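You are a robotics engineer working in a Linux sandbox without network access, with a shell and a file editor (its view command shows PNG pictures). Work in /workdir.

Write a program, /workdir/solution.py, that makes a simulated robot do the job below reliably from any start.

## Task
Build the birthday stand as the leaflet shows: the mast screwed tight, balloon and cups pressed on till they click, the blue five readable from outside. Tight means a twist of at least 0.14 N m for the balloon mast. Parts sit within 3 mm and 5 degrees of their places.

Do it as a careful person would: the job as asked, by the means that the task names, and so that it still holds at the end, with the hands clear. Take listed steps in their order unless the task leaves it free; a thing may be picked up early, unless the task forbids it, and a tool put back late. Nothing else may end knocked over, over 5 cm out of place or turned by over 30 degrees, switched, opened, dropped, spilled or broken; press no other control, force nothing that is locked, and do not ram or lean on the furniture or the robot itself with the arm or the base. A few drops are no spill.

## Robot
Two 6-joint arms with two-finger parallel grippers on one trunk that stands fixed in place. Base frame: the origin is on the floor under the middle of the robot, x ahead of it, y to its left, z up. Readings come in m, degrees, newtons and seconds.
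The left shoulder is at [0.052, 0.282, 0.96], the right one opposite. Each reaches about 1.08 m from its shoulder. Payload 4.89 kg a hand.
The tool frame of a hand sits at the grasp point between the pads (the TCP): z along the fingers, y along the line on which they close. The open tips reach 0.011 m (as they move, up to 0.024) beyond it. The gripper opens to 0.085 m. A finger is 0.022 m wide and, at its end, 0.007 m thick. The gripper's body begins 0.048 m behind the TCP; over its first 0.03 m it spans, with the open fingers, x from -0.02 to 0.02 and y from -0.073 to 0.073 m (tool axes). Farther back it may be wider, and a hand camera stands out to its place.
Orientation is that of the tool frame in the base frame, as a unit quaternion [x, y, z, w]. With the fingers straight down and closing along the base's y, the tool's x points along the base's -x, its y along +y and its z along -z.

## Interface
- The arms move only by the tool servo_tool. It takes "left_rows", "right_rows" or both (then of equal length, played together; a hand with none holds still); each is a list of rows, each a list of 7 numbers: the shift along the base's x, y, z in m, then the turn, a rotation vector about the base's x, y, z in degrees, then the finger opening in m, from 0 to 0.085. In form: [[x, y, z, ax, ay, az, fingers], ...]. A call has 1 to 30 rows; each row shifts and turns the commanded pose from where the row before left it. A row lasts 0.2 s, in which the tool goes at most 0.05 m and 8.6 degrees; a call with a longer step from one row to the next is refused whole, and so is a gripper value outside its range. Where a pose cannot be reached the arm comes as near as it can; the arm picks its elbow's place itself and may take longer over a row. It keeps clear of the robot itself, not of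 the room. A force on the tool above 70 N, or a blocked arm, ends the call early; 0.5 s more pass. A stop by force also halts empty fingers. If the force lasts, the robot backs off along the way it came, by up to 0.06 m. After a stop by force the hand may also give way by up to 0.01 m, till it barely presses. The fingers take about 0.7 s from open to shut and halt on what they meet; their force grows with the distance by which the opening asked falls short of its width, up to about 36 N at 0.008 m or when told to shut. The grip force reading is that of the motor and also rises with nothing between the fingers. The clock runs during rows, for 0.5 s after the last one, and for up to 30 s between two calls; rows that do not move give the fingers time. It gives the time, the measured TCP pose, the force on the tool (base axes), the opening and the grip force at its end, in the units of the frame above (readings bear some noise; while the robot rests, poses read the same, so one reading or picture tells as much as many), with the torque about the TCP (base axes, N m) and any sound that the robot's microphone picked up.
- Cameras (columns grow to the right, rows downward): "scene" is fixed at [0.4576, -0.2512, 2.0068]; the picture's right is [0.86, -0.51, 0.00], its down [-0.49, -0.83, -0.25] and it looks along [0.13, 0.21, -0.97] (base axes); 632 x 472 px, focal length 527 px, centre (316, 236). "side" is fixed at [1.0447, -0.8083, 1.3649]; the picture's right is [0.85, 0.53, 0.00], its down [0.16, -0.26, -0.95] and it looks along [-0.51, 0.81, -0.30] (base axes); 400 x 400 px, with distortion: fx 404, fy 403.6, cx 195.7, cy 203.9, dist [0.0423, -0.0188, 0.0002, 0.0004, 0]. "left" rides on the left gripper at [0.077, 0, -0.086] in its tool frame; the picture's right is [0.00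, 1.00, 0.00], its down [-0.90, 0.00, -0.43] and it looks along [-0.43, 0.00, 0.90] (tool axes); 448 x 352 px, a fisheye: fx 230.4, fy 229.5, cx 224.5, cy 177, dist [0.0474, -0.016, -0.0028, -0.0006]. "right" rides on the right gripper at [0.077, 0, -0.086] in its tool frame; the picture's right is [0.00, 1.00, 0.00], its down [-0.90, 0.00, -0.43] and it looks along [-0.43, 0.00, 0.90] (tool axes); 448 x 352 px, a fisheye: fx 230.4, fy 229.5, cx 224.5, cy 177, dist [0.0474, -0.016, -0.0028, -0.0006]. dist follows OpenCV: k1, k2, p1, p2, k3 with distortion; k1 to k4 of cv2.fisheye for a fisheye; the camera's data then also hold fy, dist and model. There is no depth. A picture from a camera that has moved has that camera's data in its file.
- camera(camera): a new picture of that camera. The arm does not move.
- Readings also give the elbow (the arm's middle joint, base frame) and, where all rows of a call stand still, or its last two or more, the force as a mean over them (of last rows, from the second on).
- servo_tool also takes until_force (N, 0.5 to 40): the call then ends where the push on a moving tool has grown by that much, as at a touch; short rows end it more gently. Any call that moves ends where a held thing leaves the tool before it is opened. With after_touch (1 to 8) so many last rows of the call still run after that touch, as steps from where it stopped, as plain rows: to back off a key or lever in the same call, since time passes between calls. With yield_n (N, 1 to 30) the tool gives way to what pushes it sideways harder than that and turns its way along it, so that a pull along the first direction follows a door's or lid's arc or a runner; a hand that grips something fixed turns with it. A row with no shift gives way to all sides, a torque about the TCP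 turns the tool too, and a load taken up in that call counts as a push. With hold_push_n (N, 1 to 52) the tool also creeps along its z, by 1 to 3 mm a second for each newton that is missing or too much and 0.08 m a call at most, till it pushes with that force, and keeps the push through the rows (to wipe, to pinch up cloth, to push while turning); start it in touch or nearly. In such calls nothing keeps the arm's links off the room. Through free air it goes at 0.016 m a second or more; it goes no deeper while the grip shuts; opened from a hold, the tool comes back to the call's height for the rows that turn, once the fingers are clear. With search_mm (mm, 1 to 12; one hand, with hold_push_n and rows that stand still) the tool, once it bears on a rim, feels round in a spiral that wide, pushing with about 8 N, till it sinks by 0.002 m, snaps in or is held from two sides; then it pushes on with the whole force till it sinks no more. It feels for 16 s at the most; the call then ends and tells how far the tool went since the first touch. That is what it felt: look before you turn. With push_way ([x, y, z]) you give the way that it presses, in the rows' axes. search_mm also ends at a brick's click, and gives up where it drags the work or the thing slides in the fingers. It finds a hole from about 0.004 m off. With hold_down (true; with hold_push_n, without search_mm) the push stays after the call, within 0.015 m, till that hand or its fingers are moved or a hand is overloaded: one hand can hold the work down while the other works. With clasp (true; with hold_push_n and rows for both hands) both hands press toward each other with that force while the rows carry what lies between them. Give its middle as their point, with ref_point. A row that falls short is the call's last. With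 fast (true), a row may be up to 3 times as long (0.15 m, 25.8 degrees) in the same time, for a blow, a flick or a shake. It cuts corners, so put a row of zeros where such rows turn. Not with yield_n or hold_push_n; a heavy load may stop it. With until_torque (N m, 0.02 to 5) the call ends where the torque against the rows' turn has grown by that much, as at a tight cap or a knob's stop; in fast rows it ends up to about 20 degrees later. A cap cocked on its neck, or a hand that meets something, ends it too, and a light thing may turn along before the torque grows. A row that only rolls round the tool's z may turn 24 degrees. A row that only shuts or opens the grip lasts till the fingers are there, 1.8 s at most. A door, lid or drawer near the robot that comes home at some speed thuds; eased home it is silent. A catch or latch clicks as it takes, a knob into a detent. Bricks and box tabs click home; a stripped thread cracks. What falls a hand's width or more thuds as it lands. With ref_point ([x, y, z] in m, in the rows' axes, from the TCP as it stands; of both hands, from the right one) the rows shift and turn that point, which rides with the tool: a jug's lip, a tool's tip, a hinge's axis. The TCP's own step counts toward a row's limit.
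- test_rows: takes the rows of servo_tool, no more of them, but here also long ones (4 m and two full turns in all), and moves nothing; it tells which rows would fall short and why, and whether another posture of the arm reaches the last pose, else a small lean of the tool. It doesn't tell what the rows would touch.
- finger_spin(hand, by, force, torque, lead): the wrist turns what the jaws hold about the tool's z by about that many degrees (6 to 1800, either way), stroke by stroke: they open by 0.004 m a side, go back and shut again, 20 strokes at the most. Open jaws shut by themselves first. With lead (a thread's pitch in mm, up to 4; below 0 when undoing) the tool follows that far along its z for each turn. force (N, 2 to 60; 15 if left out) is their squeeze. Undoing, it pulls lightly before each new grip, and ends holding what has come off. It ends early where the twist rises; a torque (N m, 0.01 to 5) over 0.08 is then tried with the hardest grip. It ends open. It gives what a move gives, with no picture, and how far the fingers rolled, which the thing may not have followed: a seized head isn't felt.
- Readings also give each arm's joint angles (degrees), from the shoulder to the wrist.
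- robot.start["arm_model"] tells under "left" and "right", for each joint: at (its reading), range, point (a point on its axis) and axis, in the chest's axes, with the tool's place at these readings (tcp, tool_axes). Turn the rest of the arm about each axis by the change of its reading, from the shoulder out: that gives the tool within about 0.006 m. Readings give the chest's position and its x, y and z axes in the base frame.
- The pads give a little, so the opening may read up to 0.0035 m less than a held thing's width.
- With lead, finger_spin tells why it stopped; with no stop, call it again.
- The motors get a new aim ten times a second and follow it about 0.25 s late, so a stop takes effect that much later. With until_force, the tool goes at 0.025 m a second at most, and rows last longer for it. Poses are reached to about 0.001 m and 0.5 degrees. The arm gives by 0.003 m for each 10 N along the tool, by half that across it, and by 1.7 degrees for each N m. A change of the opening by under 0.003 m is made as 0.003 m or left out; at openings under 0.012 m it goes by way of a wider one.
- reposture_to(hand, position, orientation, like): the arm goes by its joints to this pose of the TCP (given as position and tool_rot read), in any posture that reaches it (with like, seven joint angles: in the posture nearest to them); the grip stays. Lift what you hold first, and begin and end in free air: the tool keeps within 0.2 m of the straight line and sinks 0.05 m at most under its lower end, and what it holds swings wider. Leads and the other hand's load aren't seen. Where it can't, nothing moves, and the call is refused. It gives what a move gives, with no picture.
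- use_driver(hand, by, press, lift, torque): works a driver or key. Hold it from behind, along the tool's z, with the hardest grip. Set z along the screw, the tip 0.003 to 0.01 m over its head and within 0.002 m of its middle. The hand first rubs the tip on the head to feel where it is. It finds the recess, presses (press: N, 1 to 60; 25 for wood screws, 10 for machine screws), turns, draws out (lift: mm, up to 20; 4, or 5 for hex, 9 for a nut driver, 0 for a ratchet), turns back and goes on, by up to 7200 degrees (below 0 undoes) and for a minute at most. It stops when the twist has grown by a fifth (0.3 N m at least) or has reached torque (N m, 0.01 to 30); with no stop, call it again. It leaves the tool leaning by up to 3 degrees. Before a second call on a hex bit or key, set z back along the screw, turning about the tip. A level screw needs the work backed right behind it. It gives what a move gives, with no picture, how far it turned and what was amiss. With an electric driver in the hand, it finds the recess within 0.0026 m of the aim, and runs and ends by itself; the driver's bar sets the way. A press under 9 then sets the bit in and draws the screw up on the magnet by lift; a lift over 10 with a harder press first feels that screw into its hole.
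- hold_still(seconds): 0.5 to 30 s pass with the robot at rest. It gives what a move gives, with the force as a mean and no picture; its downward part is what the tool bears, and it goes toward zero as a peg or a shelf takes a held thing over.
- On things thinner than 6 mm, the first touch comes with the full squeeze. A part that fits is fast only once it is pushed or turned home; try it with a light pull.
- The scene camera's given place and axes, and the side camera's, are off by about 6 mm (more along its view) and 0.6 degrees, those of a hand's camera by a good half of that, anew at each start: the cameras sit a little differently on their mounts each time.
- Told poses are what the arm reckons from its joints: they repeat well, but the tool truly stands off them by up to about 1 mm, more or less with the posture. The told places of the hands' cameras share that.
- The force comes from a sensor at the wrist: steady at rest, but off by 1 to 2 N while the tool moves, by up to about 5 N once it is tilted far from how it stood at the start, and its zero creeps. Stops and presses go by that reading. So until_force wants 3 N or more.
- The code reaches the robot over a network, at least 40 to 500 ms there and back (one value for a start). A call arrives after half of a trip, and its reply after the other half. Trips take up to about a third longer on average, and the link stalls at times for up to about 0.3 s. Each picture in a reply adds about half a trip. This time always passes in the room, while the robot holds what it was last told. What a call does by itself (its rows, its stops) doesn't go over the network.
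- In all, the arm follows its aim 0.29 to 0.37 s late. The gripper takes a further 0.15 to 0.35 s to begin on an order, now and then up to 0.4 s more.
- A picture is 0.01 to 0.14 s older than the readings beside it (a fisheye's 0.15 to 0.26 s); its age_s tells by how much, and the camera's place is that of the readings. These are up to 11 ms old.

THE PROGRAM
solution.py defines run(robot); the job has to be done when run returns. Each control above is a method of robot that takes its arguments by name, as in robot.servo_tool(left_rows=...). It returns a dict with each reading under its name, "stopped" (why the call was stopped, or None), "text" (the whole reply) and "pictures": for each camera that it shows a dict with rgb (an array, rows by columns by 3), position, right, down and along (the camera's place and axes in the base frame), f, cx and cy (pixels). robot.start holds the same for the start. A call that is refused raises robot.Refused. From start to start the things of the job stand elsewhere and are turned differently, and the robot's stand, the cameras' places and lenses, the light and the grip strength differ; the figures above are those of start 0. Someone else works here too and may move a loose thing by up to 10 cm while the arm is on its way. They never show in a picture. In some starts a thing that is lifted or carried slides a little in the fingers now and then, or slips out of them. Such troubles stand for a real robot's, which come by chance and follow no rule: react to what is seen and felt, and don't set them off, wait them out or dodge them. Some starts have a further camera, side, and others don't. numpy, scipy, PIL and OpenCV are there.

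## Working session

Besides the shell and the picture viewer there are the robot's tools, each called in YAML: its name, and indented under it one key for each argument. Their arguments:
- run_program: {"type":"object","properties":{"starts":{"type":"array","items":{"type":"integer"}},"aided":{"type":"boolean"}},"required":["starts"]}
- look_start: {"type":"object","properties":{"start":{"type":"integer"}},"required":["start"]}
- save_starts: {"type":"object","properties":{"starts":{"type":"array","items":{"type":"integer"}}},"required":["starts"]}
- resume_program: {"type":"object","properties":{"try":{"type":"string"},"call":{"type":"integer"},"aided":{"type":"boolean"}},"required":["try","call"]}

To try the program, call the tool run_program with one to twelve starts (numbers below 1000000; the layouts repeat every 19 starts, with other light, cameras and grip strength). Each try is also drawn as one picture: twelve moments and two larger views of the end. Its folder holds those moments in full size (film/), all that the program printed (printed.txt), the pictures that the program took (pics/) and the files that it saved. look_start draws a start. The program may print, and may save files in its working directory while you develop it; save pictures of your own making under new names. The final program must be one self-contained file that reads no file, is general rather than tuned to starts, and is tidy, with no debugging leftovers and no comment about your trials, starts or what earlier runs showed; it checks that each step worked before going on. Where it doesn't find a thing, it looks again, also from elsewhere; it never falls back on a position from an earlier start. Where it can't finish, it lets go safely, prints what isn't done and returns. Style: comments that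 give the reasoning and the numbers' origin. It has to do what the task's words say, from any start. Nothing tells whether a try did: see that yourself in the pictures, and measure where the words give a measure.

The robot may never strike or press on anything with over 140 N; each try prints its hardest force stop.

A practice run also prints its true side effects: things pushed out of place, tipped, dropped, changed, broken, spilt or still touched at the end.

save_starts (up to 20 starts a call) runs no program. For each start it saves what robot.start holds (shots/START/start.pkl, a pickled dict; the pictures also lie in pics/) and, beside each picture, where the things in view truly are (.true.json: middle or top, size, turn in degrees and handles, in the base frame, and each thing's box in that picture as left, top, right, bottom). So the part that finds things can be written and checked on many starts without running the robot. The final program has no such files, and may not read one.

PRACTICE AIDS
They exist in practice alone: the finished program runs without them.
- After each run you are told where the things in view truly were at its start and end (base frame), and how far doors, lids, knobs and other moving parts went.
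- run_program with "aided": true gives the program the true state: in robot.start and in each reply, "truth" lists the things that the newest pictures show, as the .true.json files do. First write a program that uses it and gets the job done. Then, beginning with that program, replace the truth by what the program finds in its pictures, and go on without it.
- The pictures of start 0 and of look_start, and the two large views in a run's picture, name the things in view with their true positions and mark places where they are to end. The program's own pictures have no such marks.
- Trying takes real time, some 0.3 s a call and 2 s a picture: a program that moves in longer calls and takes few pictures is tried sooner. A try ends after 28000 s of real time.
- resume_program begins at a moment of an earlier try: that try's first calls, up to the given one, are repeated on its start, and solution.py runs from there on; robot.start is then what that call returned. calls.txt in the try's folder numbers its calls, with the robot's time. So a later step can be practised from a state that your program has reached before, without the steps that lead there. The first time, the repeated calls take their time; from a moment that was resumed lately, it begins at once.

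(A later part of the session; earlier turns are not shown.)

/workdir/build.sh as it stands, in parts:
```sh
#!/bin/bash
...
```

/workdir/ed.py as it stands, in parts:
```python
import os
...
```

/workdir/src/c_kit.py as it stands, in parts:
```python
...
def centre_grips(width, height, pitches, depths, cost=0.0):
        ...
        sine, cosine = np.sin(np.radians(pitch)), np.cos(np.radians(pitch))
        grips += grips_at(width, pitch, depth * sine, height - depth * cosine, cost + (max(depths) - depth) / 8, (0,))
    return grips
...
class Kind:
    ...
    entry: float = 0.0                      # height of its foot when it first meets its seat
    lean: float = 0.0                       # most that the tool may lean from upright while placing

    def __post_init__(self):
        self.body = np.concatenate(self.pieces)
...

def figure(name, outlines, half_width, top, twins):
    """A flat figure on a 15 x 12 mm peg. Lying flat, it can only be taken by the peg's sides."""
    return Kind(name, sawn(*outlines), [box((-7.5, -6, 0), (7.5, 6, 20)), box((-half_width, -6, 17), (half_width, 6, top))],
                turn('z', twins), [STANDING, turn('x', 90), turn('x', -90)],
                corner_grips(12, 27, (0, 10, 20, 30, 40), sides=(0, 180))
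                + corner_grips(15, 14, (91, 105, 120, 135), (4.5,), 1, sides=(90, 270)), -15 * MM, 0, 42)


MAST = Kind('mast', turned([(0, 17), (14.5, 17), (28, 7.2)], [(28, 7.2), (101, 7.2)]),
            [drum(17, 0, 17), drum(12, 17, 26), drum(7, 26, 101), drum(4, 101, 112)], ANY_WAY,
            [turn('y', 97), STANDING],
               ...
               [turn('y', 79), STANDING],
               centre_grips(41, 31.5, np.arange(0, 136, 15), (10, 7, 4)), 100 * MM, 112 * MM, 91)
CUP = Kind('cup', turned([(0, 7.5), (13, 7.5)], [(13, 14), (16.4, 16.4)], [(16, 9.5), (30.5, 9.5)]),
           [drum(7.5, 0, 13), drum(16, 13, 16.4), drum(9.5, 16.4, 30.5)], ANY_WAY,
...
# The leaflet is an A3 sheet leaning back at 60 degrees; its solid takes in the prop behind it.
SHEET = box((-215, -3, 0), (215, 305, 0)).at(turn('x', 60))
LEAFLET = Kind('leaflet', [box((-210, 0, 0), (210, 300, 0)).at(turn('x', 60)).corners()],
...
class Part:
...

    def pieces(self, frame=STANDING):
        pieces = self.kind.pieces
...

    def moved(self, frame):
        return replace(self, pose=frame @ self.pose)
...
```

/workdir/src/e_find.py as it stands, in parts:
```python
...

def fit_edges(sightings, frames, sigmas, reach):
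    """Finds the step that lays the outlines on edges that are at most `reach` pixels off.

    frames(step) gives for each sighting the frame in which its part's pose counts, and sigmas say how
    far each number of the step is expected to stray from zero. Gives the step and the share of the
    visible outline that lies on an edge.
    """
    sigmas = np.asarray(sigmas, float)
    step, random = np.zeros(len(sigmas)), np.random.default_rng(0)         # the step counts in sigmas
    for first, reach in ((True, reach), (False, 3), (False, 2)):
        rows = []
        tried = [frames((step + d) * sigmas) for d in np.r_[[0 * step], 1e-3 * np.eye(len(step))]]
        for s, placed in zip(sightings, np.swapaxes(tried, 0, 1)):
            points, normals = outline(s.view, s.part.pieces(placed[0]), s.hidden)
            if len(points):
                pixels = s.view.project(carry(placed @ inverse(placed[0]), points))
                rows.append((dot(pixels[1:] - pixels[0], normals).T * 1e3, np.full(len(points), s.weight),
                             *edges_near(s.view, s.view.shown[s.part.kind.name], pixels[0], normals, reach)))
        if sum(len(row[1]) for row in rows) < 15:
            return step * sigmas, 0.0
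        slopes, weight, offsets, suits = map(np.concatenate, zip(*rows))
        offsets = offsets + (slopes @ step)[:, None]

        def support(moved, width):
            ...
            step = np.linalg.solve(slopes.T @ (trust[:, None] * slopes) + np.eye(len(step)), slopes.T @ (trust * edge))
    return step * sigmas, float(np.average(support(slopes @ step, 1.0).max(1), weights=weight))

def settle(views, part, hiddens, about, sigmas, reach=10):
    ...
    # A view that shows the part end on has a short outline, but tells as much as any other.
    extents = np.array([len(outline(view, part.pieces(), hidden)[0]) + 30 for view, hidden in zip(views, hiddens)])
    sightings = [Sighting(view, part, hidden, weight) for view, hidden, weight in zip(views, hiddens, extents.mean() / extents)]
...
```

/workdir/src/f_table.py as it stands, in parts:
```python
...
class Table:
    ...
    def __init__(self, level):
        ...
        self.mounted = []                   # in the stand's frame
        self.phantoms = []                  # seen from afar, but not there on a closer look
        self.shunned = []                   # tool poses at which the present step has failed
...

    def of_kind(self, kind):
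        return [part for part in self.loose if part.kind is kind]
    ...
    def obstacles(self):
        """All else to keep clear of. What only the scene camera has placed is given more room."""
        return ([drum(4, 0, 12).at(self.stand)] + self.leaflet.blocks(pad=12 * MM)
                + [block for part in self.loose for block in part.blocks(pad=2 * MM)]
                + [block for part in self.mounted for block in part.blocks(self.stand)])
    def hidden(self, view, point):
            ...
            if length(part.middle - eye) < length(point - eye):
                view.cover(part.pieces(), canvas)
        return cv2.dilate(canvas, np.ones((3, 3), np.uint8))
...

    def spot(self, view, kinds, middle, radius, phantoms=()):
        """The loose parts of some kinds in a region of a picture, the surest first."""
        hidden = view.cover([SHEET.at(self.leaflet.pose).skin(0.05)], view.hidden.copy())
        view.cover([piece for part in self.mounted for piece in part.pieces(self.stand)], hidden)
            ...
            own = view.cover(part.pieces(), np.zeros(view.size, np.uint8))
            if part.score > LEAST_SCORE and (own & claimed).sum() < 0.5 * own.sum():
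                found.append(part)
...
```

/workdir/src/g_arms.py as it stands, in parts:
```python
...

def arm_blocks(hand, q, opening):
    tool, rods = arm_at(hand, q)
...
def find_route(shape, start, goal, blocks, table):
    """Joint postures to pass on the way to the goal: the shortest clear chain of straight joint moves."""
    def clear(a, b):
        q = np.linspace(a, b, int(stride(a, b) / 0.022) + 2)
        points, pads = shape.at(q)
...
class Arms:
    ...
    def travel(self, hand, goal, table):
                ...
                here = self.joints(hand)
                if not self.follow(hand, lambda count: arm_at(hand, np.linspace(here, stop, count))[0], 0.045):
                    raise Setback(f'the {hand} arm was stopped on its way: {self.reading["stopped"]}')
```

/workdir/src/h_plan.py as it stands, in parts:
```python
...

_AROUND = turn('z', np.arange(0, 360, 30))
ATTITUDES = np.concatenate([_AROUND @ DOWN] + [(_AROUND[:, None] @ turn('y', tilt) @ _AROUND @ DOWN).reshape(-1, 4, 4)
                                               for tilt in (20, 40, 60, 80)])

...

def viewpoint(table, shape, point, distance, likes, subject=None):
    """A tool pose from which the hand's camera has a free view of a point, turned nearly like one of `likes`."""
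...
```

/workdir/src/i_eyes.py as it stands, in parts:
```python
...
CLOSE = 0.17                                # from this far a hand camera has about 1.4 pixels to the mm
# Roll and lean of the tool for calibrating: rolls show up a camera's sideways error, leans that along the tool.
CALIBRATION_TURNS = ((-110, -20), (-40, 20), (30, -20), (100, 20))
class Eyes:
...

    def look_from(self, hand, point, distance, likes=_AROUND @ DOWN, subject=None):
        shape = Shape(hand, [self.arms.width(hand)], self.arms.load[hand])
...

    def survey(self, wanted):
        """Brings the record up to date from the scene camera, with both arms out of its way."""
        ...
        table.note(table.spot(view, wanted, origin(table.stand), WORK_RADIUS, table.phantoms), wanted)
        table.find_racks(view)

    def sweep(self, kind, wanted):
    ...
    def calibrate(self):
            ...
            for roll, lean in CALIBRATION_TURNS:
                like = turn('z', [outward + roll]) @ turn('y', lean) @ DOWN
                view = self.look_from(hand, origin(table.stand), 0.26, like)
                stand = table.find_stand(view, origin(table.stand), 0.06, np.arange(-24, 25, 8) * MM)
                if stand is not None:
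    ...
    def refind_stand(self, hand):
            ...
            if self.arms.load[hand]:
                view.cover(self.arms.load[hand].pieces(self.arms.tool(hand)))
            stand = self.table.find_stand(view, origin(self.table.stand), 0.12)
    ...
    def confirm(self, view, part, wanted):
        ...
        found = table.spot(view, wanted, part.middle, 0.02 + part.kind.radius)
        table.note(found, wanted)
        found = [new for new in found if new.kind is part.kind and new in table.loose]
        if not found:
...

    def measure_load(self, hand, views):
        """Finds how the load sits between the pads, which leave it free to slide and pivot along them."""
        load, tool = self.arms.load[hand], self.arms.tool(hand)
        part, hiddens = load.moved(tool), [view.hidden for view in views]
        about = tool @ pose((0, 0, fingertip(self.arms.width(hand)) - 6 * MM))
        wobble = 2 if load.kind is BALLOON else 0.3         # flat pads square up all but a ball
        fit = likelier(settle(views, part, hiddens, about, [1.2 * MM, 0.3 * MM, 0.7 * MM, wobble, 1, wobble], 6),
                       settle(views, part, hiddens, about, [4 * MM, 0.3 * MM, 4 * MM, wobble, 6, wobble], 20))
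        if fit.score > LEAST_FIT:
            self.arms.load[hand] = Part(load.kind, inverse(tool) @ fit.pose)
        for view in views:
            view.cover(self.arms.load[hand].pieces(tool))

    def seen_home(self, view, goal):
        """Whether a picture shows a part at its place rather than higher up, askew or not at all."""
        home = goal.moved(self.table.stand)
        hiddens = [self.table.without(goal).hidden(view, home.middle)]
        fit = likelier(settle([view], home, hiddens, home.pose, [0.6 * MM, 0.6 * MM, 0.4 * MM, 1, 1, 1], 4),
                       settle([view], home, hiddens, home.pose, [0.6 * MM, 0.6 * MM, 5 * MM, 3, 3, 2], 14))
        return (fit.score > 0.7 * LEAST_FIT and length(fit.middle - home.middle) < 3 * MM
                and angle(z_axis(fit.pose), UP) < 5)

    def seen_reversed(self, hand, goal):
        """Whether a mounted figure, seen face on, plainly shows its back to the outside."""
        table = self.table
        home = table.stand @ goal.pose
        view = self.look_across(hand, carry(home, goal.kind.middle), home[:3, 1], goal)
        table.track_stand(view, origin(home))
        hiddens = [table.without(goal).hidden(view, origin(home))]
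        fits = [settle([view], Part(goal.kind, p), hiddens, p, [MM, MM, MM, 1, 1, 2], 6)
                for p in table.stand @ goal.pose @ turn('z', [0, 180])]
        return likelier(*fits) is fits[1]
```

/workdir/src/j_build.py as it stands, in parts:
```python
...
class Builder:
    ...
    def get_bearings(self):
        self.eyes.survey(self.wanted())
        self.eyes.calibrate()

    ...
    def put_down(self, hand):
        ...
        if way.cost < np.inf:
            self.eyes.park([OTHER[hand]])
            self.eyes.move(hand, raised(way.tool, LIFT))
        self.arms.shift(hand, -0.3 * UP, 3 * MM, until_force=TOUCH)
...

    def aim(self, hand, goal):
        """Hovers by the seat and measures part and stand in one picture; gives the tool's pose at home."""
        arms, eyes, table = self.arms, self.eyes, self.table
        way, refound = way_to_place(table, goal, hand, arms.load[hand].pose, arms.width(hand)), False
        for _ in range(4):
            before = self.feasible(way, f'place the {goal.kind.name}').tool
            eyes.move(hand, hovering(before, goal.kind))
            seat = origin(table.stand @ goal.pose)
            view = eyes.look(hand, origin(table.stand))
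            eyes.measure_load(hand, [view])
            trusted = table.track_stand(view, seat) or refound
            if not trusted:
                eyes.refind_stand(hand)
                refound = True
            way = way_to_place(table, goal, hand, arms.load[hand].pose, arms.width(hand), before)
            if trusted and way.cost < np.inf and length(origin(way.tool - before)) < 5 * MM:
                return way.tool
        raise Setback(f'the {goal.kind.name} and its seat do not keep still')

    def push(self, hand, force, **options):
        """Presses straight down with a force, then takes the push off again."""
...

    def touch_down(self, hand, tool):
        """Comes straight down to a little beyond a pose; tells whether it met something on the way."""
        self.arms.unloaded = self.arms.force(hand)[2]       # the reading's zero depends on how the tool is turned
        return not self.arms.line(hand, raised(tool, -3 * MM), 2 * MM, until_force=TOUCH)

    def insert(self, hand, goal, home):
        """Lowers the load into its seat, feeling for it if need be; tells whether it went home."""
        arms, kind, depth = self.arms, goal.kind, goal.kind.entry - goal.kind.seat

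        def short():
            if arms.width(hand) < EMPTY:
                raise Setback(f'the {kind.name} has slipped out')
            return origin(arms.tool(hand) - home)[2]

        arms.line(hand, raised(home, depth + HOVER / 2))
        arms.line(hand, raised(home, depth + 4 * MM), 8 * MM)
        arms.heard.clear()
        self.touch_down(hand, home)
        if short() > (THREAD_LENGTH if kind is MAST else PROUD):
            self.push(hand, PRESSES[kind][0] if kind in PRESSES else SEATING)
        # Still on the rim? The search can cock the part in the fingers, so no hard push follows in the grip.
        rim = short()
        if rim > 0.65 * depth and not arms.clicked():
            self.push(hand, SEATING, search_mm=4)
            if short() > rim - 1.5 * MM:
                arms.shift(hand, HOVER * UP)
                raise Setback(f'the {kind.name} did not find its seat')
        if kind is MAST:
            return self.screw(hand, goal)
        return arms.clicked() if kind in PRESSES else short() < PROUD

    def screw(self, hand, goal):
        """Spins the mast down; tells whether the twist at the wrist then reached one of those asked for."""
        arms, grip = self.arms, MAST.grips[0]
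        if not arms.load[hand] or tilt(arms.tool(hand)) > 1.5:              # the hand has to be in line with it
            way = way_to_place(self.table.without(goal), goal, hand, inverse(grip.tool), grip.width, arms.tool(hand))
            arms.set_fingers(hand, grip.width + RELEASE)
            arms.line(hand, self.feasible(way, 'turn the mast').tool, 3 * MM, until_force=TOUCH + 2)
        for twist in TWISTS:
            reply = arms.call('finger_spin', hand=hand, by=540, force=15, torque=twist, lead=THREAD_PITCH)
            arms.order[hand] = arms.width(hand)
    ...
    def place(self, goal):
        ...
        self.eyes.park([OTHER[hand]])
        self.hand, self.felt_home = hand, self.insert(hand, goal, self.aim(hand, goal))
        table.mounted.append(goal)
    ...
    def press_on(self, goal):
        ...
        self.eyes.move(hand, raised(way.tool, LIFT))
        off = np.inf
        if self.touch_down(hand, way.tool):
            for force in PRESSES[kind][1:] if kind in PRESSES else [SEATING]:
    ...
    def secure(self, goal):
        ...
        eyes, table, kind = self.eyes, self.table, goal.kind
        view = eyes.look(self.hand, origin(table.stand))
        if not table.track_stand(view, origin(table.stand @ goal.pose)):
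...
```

View /workdir/v/a.png

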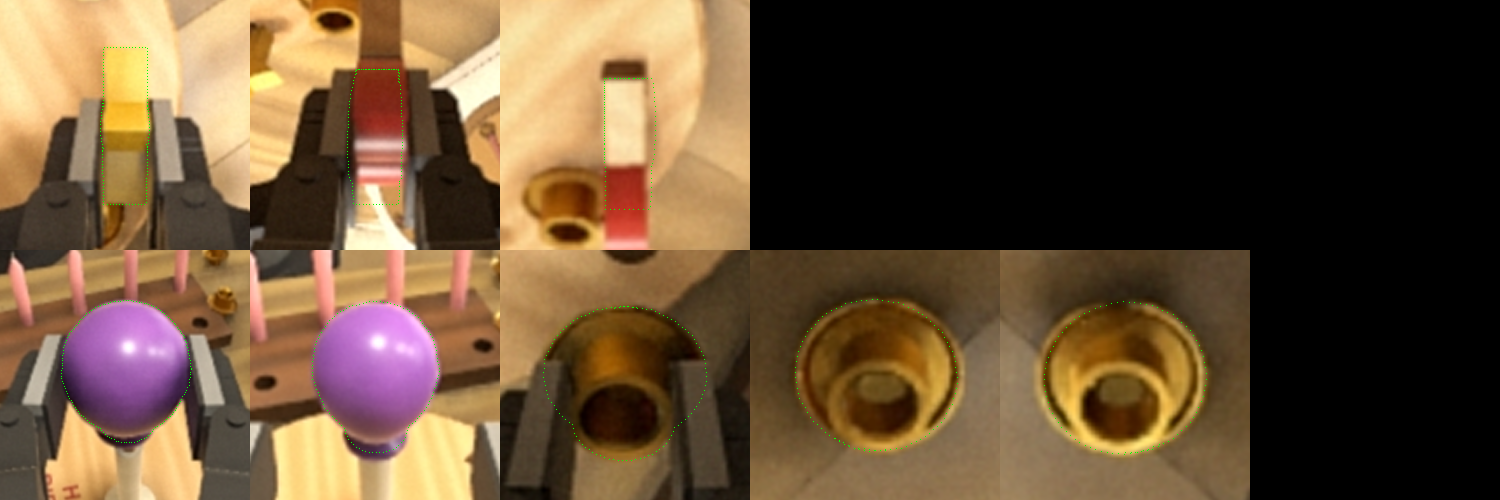

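```bash
cd /workdir
cat > /tmp/e5.py <<'E'
import sys; sys.path.insert(0,'/workdir')
from ed import *
# 1 swell
between('e','def fit_edges(','        if sum(len(row[1]) for row in rows) < 15:','''def fit_edges(sightings, frames, sigmas, reach):
    """Finds the step that lays the outlines on edges that are at most `reach` pixels off.

    frames(step) gives for each sighting the frame in which its part's pose counts, and sigmas say how
    far each number of the step is expected to stray from zero. Gives the step and the share of the
    visible outline that lies on an edge.
    """
    # Light and shade make a thing look a little bigger or smaller. A last unknown takes that up,
    # or it would be read as distance.
    sigmas = np.r_[sigmas, 0.5 * MM]
    step, random = np.zeros(len(sigmas)), np.random.default_rng(0)         # the step counts in sigmas
    for first, reach in ((True, reach), (False, 3), (False, 2)):
        rows = []
        tried = [frames(((step + d) * sigmas)[:-1]) for d in np.r_[[0 * step], 1e-3 * np.eye(len(step))[:-1]]]
        for s, placed in zip(sightings, np.swapaxes(tried, 0, 1)):
            points, normals = outline(s.view, s.part.shape(placed[0]), s.hidden)
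            if len(points):
                pixels = s.view.project(carry(placed @ inverse(placed[0]), points))
                swell = s.view.scale(points) * sigmas[-1]
                rows.append((np.c_[dot(pixels[1:] - pixels[0], normals).T * 1e3, swell], np.full(len(points), s.weight),
                             *edges_near(s.view, s.view.shown[s.part.kind.name],
                                         pixels[0] + step[-1] * swell[:, None] * normals, normals, reach)))
''')
sub('e',"            return step * sigmas, 0.0","            return (step * sigmas)[:-1], 0.0")
sub('e',"    return step * sigmas, float(","    return (step * sigmas)[:-1], float(")
sub('e',"len(outline(view, part.pieces(), hidden)[0])","len(outline(view, part.shape(), hidden)[0])")
sub('c','(16.4, 16.4)], [(16, 9.5), (30.5, 9.5)]','(16.4, 16.6)], [(16, 9.5), (30.5, 9.6)]')
# 2 bare pieces
sub('c',"    lean: float = 0.0                       # most that the tool may lean from upright while placing\n",
"    lean: float = 0.0                       # most that the tool may lean from upright while placing\n    bare: list = ()                         # pieces of bare wood, which only show by their edges\n")
between('c','    def pieces(self, frame=STANDING):','    def moved(','''    def pieces(self, frame=STANDING, more=()):
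        pieces = [*self.kind.pieces, *more]
        if self.sunk:
            pieces = [np.maximum(piece, [-1, -1, self.sunk]) for piece in pieces if piece[:, 2].max() > self.sunk]
        return [carry(frame @ self.pose, piece) for piece in pieces]

    def shape(self, frame=STANDING):
        return self.pieces(frame, self.kind.bare)

''')
between('c','def figure(',"MAST = Kind(",'''def figure(name, outlines, half_width, top, twins):
    """A flat figure on a 15 x 12 mm peg. Lying flat, it can only be taken by the peg's sides."""
    peg, body = box((-7.5, -6, 0), (7.5, 6, 20)), box((-half_width, -6, 17), (half_width, 6, top))
    grips = (corner_grips(12, 27, (0, 10, 20, 30, 40), sides=(0, 180))
             + corner_grips(15, 14, (91, 105, 120, 135), (4.5,), 1, sides=(90, 270)))
    return Kind(name, sawn(*outlines), [peg, body], turn('z', twins), [STANDING, turn('x', 90), turn('x', -90)],
                grips, -15 * MM, 0, 42, [peg.corners()])


''')
sub('f',"view.cover(part.pieces(), canvas)","view.cover(part.shape(), canvas)")
# 8 balloon
sub('c',"cost + (max(depths) - depth) / 8, (0,))","cost + ((max(depths) - depth) / 4.5) ** 2, (0,))")
sub('c',"(10, 7, 4)), 100 * MM","(13, 10, 7)), 100 * MM")
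# 3 viewpoints
between('h','def viewpoint(',None,'''def looking_along(sights):
    """A measure for `viewpoint` that favours any of some directions of sight."""
    return lambda tools, sight: angle(sight[:, None], sights).min(1) / 20


def slanting(headings, dip):
    """Directions of sight, dipping below the level."""
    return (turn('z', headings) @ turn('y', dip))[..., :3, 0]


def viewpoint(table, shape, point, distance, misfit, subject=None):
    """A tool pose from which the hand's camera has a free view of a point.

    misfit(tools, sights) tells how far each falls short of the kind of view that is wanted.
    """
    attitudes = ATTITUDES[tilt(ATTITUDES) < 65]
    tools, costs = [], []
    for farther, higher in itertools.product((1, 1.25, 1.6), (0, 16)):      # the point may be higher in the picture
        spot = origin(HAND_CAMERA @ turn('x', higher) @ pose((0, 0, farther * distance)))
        tools.append(pose(point) @ attitudes @ pose(-spot))
        costs.append(np.full(len(attitudes), 3 * (farther - 1) + higher / 32))
    tools = np.concatenate(tools)
    eyes = origin(tools @ HAND_CAMERA)
    costs = (np.concatenate(costs) + strain(shape.hand, tools) / 2 + misfit(tools, point - eyes) ** 2
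             + aversion(tools, table))
    best, obstacles = Option(np.inf, shape.hand), table.without(subject).obstacles()
    for index in np.argsort(costs):
        if costs[index] >= best.cost:
            break
        cost = costs[index] + 3 * ramp(gaps(np.linspace(point, eyes[index], 16)[2:], 0, obstacles), 0.02, 0.005)
        if cost < best.cost:
            cost += crowding(shape, tools[index], table, wanted=0.04)
            best = cheapest([best, Option(cost, shape.hand, tools[index])])
    if best.tool is None:
        raise Setback(f'the {shape.hand} camera cannot get a view of {np.round(point, 2)}')
    return best.tool
''')
sub('f',"        self.phantoms = [] ","        self.others = []                    # further solids that a plan has to keep clear of\n        self.phantoms = [] ")
sub('f','''    def of_kind(''','''    def beside(self, blocks):
        """The same record with some more solids in it."""
        more = copy.copy(self)
        more.others = blocks
        return more

    def of_kind(''')
sub('f',"self.leaflet.blocks(pad=12 * MM)\n","self.leaflet.blocks(pad=12 * MM) + self.others\n")
sub('f',"SHEET.at(self.leaflet.pose).skin(0.05)","SHEET.at(self.leaflet.pose).skin(0.05)")
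sub('c',"SHEET = box((-215, -3, 0), (215, 305, 0))","SHEET = box((-220, -9, 0), (220, 310, 0))")
between('i','    def look_from(','    def survey(','''    def look_from(self, hand, point, distance, misfit=FROM_ABOVE, subject=None):
        shape = Shape(hand, [self.arms.width(hand)], self.arms.load[hand])
        table = self.table.beside(self.arms.blocks(OTHER[hand]))
        self.move(hand, viewpoint(table, shape, point, distance, misfit, subject))
        return self.look(hand, point)

    def look_across(self, hand, point, line, subject):
        """A close, slanting view of a point from either end of a level line, or from any side."""
        sides = np.arange(0, 360, 30) if line is None else heading(line) + np.array([0, 180])
        return self.look_from(hand, point, CLOSE, looking_along(slanting(sides, 48)), subject)

    def witness(self, hand, point, line, subject=None):
        """A low view of what the other hand is doing at a point, past the fingers that close along a line."""
        self.arms.set_fingers(hand, 0.085)
        sights = slanting(heading(line) + np.array([-30, 30, 150, 210]), 32)
        return self.look_from(hand, point, 0.24, looking_along(sights), subject)

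    def align(self, view, near):
        """Shifts a view so that it has the stand where the record has it, as the two arms differ by a mm or two."""
        stand, quality = self.table.fit_stand(view, self.table.stand, near)
        if quality > LEAST_FIT:
            view.pose = self.table.stand @ inverse(stand) @ view.pose

''')
sub('i',"# Roll and lean","FROM_ABOVE = looking_along(slanting(np.arange(0, 360, 30), 65))\n# Roll and lean")
sub('i','''                like = turn('z', [outward + roll]) @ turn('y', lean) @ DOWN
                view = self.look_from(hand, origin(table.stand), 0.26, like)
''','''                like = turn('z', outward + roll) @ turn('y', lean) @ DOWN
                view = self.look_from(hand, origin(table.stand), 0.26, lambda tools, _: swing(tools, like) / 35)
''')
sub('h',"_AROUND = turn('z', np.arange(0, 360, 30))\nATTITUDES = np.concatenate([_AROUND @ DOWN] + [(_AROUND[:, None] @ turn('y', tilt) @ _AROUND @ DOWN).reshape(-1, 4, 4)\n                                               for tilt in (20, 40, 60, 80)])",
"COMPASS = turn('z', np.arange(0, 360, 30))\nATTITUDES = np.concatenate([COMPASS] + [(COMPASS[:, None] @ turn('y', lean) @ COMPASS).reshape(-1, 4, 4)\n                                        for lean in (20, 40, 60, 80)]) @ DOWN")
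# 9 wider search, 10 confirm
sub('i',"    def survey(self, wanted):","    def survey(self, wanted, sought=None):")
sub('i',"        table.find_racks(view)\n","""        if len(table.of_kind(sought)) < wanted[sought]:     # it may have rolled away
            table.note(table.spot(view, [sought], origin(table.stand), 1.6 * WORK_RADIUS, table.phantoms), wanted)
        table.find_racks(view)
""")
sub('j',"        self.eyes.survey(self.wanted())\n        self.eyes.sweep","        self.eyes.survey(self.wanted(), kind)\n        self.eyes.sweep")
sub('f',"radius, phantoms=()):","radius, phantoms=(), least=LEAST_SCORE):")
sub('f',"if part.score > LEAST_SCORE and","if part.score > least and")
sub('i',"        table.note(found, wanted)\n        found = [new","        if not any(new.kind is part.kind for new in found):     # where it is expected, a fainter sign will do\n            found += table.spot(view, [part.kind], part.middle, part.kind.radius, least=0.8 * LEAST_SCORE)[:1]\n        table.note(found, wanted)\n        found = [new")
between('i','    def measure_load(','    def seen_home(','''    def measure_load(self, hand, views):
        """Finds how the load sits between the pads, which leave it free to slide and pivot along them."""
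        load, tool = self.arms.load[hand], self.arms.tool(hand)
        part = load.moved(tool)
        hiddens = [self.table.hidden(view, part.middle) for view in views]
        about = tool @ pose((0, 0, fingertip(self.arms.width(hand)) - 6 * MM))
        wobble = 2 if load.kind is BALLOON else 0.3         # flat pads square up all but a ball
        fit = likelier(settle(views, part, hiddens, about, [1.2 * MM, 0.3 * MM, 1.2 * MM, wobble, 1.5, wobble], 6),
                       settle(views, part, hiddens, about, [4 * MM, 0.3 * MM, 4 * MM, wobble, 6, wobble], 20))
        if fit.score > LEAST_FIT:
            self.arms.load[hand] = fit.moved(inverse(tool))

    def sight_seat(self, hand, goal):
        """Measures the stand and a part that hovers over its seat; tells whether the stand is where it was.

        The hand's own camera sees both along nearly one line, so that its errors cancel, but it cannot
        tell how far along that line the part has slid. The other hand's camera looks on from the side.
        """
        table, tool = self.table, self.arms.tool(hand)
        part, seat = self.arms.load[hand].moved(tool), origin(table.stand @ goal.pose)
        side = self.witness(OTHER[hand], carry(part.pose, 15 * MM * UP), tool[:3, 1])
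        own = self.look(hand, origin(table.stand))
        table.loose.append(part)            # for the moment, as something that hides the stand
        in_place = table.track_stand(own, seat)
        if in_place:
            self.align(side, seat)
        table.loose.remove(part)
        self.measure_load(hand, [own, side])
        return in_place

''')
sub('i',"view.cover(self.arms.load[hand].pieces(self.arms.tool(hand)))","view.cover(self.arms.load[hand].shape(self.arms.tool(hand)))")
between('i','    def seen_home(','    def seen_reversed(','''    def seen_home(self, views, goal):
        """Whether pictures show a part at its place rather than higher up, askew or not at all."""
        home = goal.moved(self.table.stand)
        hiddens = [self.table.without(goal).hidden(view, home.middle) for view in views]
        fit = likelier(settle(views, home, hiddens, home.pose, [0.6 * MM, 0.6 * MM, 0.6 * MM, 1, 1, 1], 4),
                       settle(views, home, hiddens, home.pose, [0.6 * MM, 0.6 * MM, 5 * MM, 3, 3, 2], 14))
        return (fit.score > LEAST_FIT and length(fit.middle - home.middle) < 3 * MM
                and angle(z_axis(fit.pose), UP) < 5)

''')
between('j','    def aim(','    def push(','''    def aim(self, hand, goal):
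        """Hovers by the seat and measures the part against the stand; gives the tool's pose at home."""
        arms, eyes, table = self.arms, self.eyes, self.table
        way, refound = way_to_place(table, goal, hand, arms.load[hand].pose, arms.width(hand)), False
        for _ in range(4):
            before = self.feasible(way, f'place the {goal.kind.name}').tool
            eyes.park([OTHER[hand]])
            eyes.move(hand, hovering(before, goal.kind))
            trusted = eyes.sight_seat(hand, goal) or refound
            if not trusted:
                eyes.refind_stand(OTHER[hand])
                refound = True
            way = way_to_place(table, goal, hand, arms.load[hand].pose, arms.width(hand), before)
            if trusted and way.cost < np.inf and length(origin(way.tool - before)) < 12 * MM:
                return way.tool
        raise Setback(f'the {goal.kind.name} and its seat do not keep still')

''')
between('j','    def touch_down(','    def screw(','''    def touch_down(self, hand, tool):
        """Comes straight down to a little below a pose; tells whether it met something on the way."""
        way = origin(tool - self.arms.tool(hand))[2] - 6 * MM
        return not self.arms.shift(hand, way * UP, 2 * MM, until_force=TOUCH)

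    def insert(self, hand, goal, home):
        """Lowers the load into its seat, feeling for it if need be; tells whether it went home."""
        arms, kind, depth = self.arms, goal.kind, goal.kind.entry - goal.kind.seat
        # Until it is this far in, a part would topple if let go of or pressed hard. A cup meets the ribs
        # of its hole at 3.7 mm; the others go further under a light push.
        safe = depth - (2.5 if kind is CUP else 4) * MM

        def short():
            if arms.width(hand) < EMPTY:
                raise Setback(f'the {kind.name} has slipped out')
            return origin(arms.tool(hand) - home)[2]

        arms.line(hand, raised(home, depth + HOVER / 2))
        arms.line(hand, raised(home, depth + 5 * MM), 8 * MM)
        arms.heard.clear()
        arms.unloaded = arms.force(hand)[2]                 # the reading's zero depends on how the tool is turned
        self.touch_down(hand, home)
        if short() > (THREAD_LENGTH if kind is MAST else PROUD):
            self.push(hand, SEATING)
        if short() > safe:
            self.push(hand, SEATING, search_mm=3.5)
            off = origin(home - arms.tool(hand)) * [1, 1, 0]
            if short() > safe:
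                arms.shift(hand, HOVER * UP)
                raise Setback(f'the {kind.name} did not find its seat')
            if short() > depth / 2 and length(off) > 1.5 * MM:      # the search has overshot and cocked it
                arms.shift(hand, off - MM * unit(off), MM, until_force=TOUCH)
        if kind is MAST:
            return self.screw(hand, goal)
        if kind in PRESSES:
            if not arms.clicked():
                self.push(hand, PRESSES[kind][0])
            return arms.clicked()
        if short() > PROUD:
            self.touch_down(hand, home)
        return short() < PROUD

''')
sub('j',"        arms, grip = self.arms, MAST.grips[0]\n","        arms, grip = self.arms, MAST.grips[0]\n        self.eyes.park([OTHER[hand]])\n")
sub('j',"        self.eyes.park([OTHER[hand]])\n        self.hand, self.felt_home","        self.hand, self.felt_home")
sub('j',"        off = np.inf\n","        arms.unloaded, off = arms.force(hand)[2], np.inf\n")
between('j',"        view = eyes.look(self.hand, origin(table.stand))","            off = self.press_on(goal)","""        if not (eyes.inspect(self.hand, goal) and self.felt_home):
""")
sub('i','''    def seen_reversed(''','''    def inspect(self, hand, goal):
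        """Looks at a part that a hand has just let go of, with both hands' cameras; tells whether it is home."""
        table = self.table
        own = self.look(hand, origin(table.stand))
        if not table.track_stand(own, origin(table.stand @ goal.pose)):
            own = self.refind_stand(hand)
        middle = goal.moved(table.stand).middle
        side = self.witness(OTHER[hand], middle, self.arms.tool(hand)[:3, 1], goal)
        self.align(side, middle)
        return self.seen_home([own, side], goal)

    def seen_reversed(''')
sub('j',"        if kind is FIVE and eyes.seen_reversed(self.hand, goal):","        eyes.park([OTHER[self.hand]])\n        if kind is FIVE and eyes.seen_reversed(self.hand, goal):")
# 7 straight legs
sub('g','''def arm_blocks(''','''def leg(hand, a, b, count):
    """Postures from a to b: those of the tool's straight way if the arm can follow that, else even joint steps."""
    ends = arm_at(hand, np.array([a, b]))[0]
    q, slack = joints_for(hand, between(*ends, 24))
    if slack[1:-1].min() > 0 and np.abs(np.diff([a, *q, b], axis=0)).max() < 20:
        return joints_for(hand, between(*ends, count))[0]
    return np.linspace(a, b, count)


def arm_blocks(''')
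sub('g',"q = np.linspace(a, b, int(stride(a, b) / 0.022) + 2)","q = leg(shape.hand, a, b, int(stride(a, b) / 0.022) + 2)")
sub('g',"arm_at(hand, np.linspace(here, stop, count))[0]","arm_at(hand, leg(hand, here, stop, count))[0]")
sub('g',"the shortest clear chain of straight joint moves","the shortest chain of clear legs")
E
python3 /tmp/e5.py; ./build.sh exp/dbg.py; python3 /tmp/t14.py 019_start20,019_start24,019_start25 1 | cut -c1-50; python3 /tmp/t15.py 019_start20,019_start23,019_start24,019_start25 | grep -E "cup|FAIL" | awk '{printf "%s | ", $0}' | sed 's/  */ /g; s/\[ /[/g'
```

```text
019_start20 40 mast 0.38 prior err [-1.  4.  1.] [
019_start24 40 mast 0.40 prior err [3. 2. 0.] [(0.
019_start25 40 mast 0.45 prior err [2. 2. 0.] [(0.
158 cup 0.64 [-2 1 1]>[-0.9 1.7 1.1] t0 | 192 cup 0.60 [-2 1 1]>[-1.1 0.9 1.1] t0 | 230 cup 0.73 [1 0 1]>[1.3 0.2 0.8] t0 | 296 cup 0.50 [1 -6 5]>[1.3 1. -1.3] t-25 | 384 cup 0.70 [0 0 1]>[-0.2 -0.5 1. ] t0 | 423 cup 0.71 [0 0 1]>[-0.1 -0.1 1. ] t0 | 474 cup 0.45 [-3 3 5]>[0.6 1.5 -1. ] t-31 | 493 cup 0.42 [3 6 5]>[-1.6 2.1 -2.9] t-30 | 673 cup 0.47 [2 0 2]>[1.8 -1.2 -2.1] t-53 | 748 cup 0.44 [2 0 2]>[0.3 -1.6 -2.1] t-57 | 817 cup 0.56 [2 -1 2]>[1.6 -1.2 1.2] t-62 | 854 cup 0.54 [3 -1 5]>[1.2 -2.4 1.7] t-20 | 904 cup 0.62 [-2 -4 5]>[1.7 -0.9 -1.7] t-23 | 987 cup 0.36 [2 1 2]>[-0.1 -0.9 -2.7] t-58 | 124 cup 0.62 [0 0 0]>[0.6 -0.1 0.7] t0 | 156 cup 0.65 [0 1 0]>[0. -0.4 1.4] t0 | 190 cup 0.67 [2 0 0]>[1.9 -0. 0.6] t0 | 223 cup 0.70 [2 -2 0]>[1.3 -1.6 0.6] t0 | 263 cup 0.77 [1 1 0]>[0.5 0.4 0.7] t0 | 379 LOCATE FAILS | 148 cup 0.64 [0 0 0]>[0.6 -0.3 0.5] t0 | 182 cup 0.72 [1 0 -1]>[1.4 0.6 -1.1] t0 | 226 cup 0.67 [1 0 0]>[1.3 0.6 0.7] t0 | 258 cup 0.71 [0 0 0]>[0.4 -0.7 1.1] t0 | 305 cup 0.74 [1 0 0]>[0.5 0.5 0.8] t0 | 456 LOCATE FAILS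 | 472 LOCATE FAILS | 488 LOCATE FAILS | 504 LOCATE FAILS | 520 LOCATE FAILS | 536 LOCATE FAILS | 552 LOCATE FAILS | 575 LOCATE FAILS | 591 LOCATE FAILS | 622 LOCATE FAILS | 170 cup 0.73 [-1 2 0]>[-0.2 2.1 0.7] t0 | 203 cup 0.73 [1 0 0]>[0.9 0.1 0.1] t0 | 233 cup 0.83 [2 1 0]>[1.7 0.8 0. ] t0 | 262 cup 0.77 [-1 0 0]>[-0.5 1.5 3.7] t2 | 304 cup 0.57 [-1 4 4]>[1.3 -1.3 -0.7] t-32 | 322 cup 0.38 [1 -3 4]>[0.3 -1.4 3.9] t-39 | 365 cup 0.56 [-4 -4 5]>[-1.3 -0.4 0.9] t-34 | 386 cup 0.52 [2 -2 5]>[0.5 -0. -0.2] t-35 | 436 cup 0.51 [-1 4 4]>[0.1 -0.9 -2.6] t-25 | 455 cup 0.56 [-2 -2 4]>[0.8 0. -0.7] t-13 | 508 cup 0.46 [-2 -4 4]>[1.4 -2.4 0.7] t-28 | 529 cup 0.50 [-1 -4 5]>[1.7 -0.8 -1.5] t-28 | 541 LOCATE FAILS | 554 cup 0.58 [3 -1 5]>[1.1 1.3 -1.8] t-27 | 
```

```bash
cd /workdir && python3 /tmp/t11.py 019_start20 296 673 817 >/dev/null; cp v/a.png v/a0.png; python3 /tmp/t11.py 019_start24 456 > /dev/null; cp v/a.png v/a1.png;  python3 /tmp/t11.py 019_start23 379 > /dev/null; python3 -c "
from PIL import Image
a,b,d=Image.open('v/a0.png'),Image.open('v/a1.png'),Image.open('v/a.png'); c=Image.new('RGB',(a.width,a.height+b.height)); c.paste(a,(0,0)); c.paste(b,(0,a.height)); c.paste(d.crop((0,0,500,250)),(500,a.height)); c.save('v/a.png')"; grep -E "^ #(296|673|817) " runs/019_start20/dbg.txt;  grep -E "^ #(45[0-9]) " runs/019_start24/dbg.txt
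```

```text
 #296 locate 0.48 err [ 1.   0.9 -0.2] tilt 14.6/40 yaw 2/140.0
 #673 locate 0.48 err [ 1.5 -1.2 -1.5] tilt 10.2/62 yaw 3/135.0
 #817 locate 0.54 err [ 1.5 -1.3  1.1] tilt 0.1/62 yaw 0/146.0
 #451 confirm five 0.53 err [-12.1  -9.3  14.9] tilt 0.0/0 yaw 177/-47.0Traceback (most recent call last):
  File "/tmp/t11.py", line 11, in <module>
    try: res=getattr(e,r['what'])(*a)
             ~~~~~~~~~~~~~~~~~~~~^^^^
  File "/workdir/src/i_eyes.py", line 216, in seen_home
    hiddens = [self.table.without(goal).hidden(view, home.middle) for view in views]
                                                                              ^^^^^
TypeError: 'View' object is not iterable
Traceback (most recent call last):
  File "/tmp/t11.py", line 11, in <module>
    try: res=getattr(e,r['what'])(*a)
             ~~~~~~~~~~~~~~~~~~~~^^^^
  File "/workdir/src/i_eyes.py", line 216, in seen_home
    hiddens = [self.table.without(goal).hidden(view, home.middle) for view in views]
                                                                              ^^^^^
TypeError: 'View' object is not iterable
Traceback (most recent call last):
  File "/tmp/t11.py", line 11, in <module>
    try: res=getattr(e,r['what'])(*a)
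             ~~~~~~~~~~~~~~~~~~~~^^^^
  File "/workdir/src/i_eyes.py", line 216, in seen_home
    hiddens = [self.table.without(goal).hidden(view, home.middle) for view in views]
                                                                              ^^^^^
TypeError: 'View' object is not iterable
```

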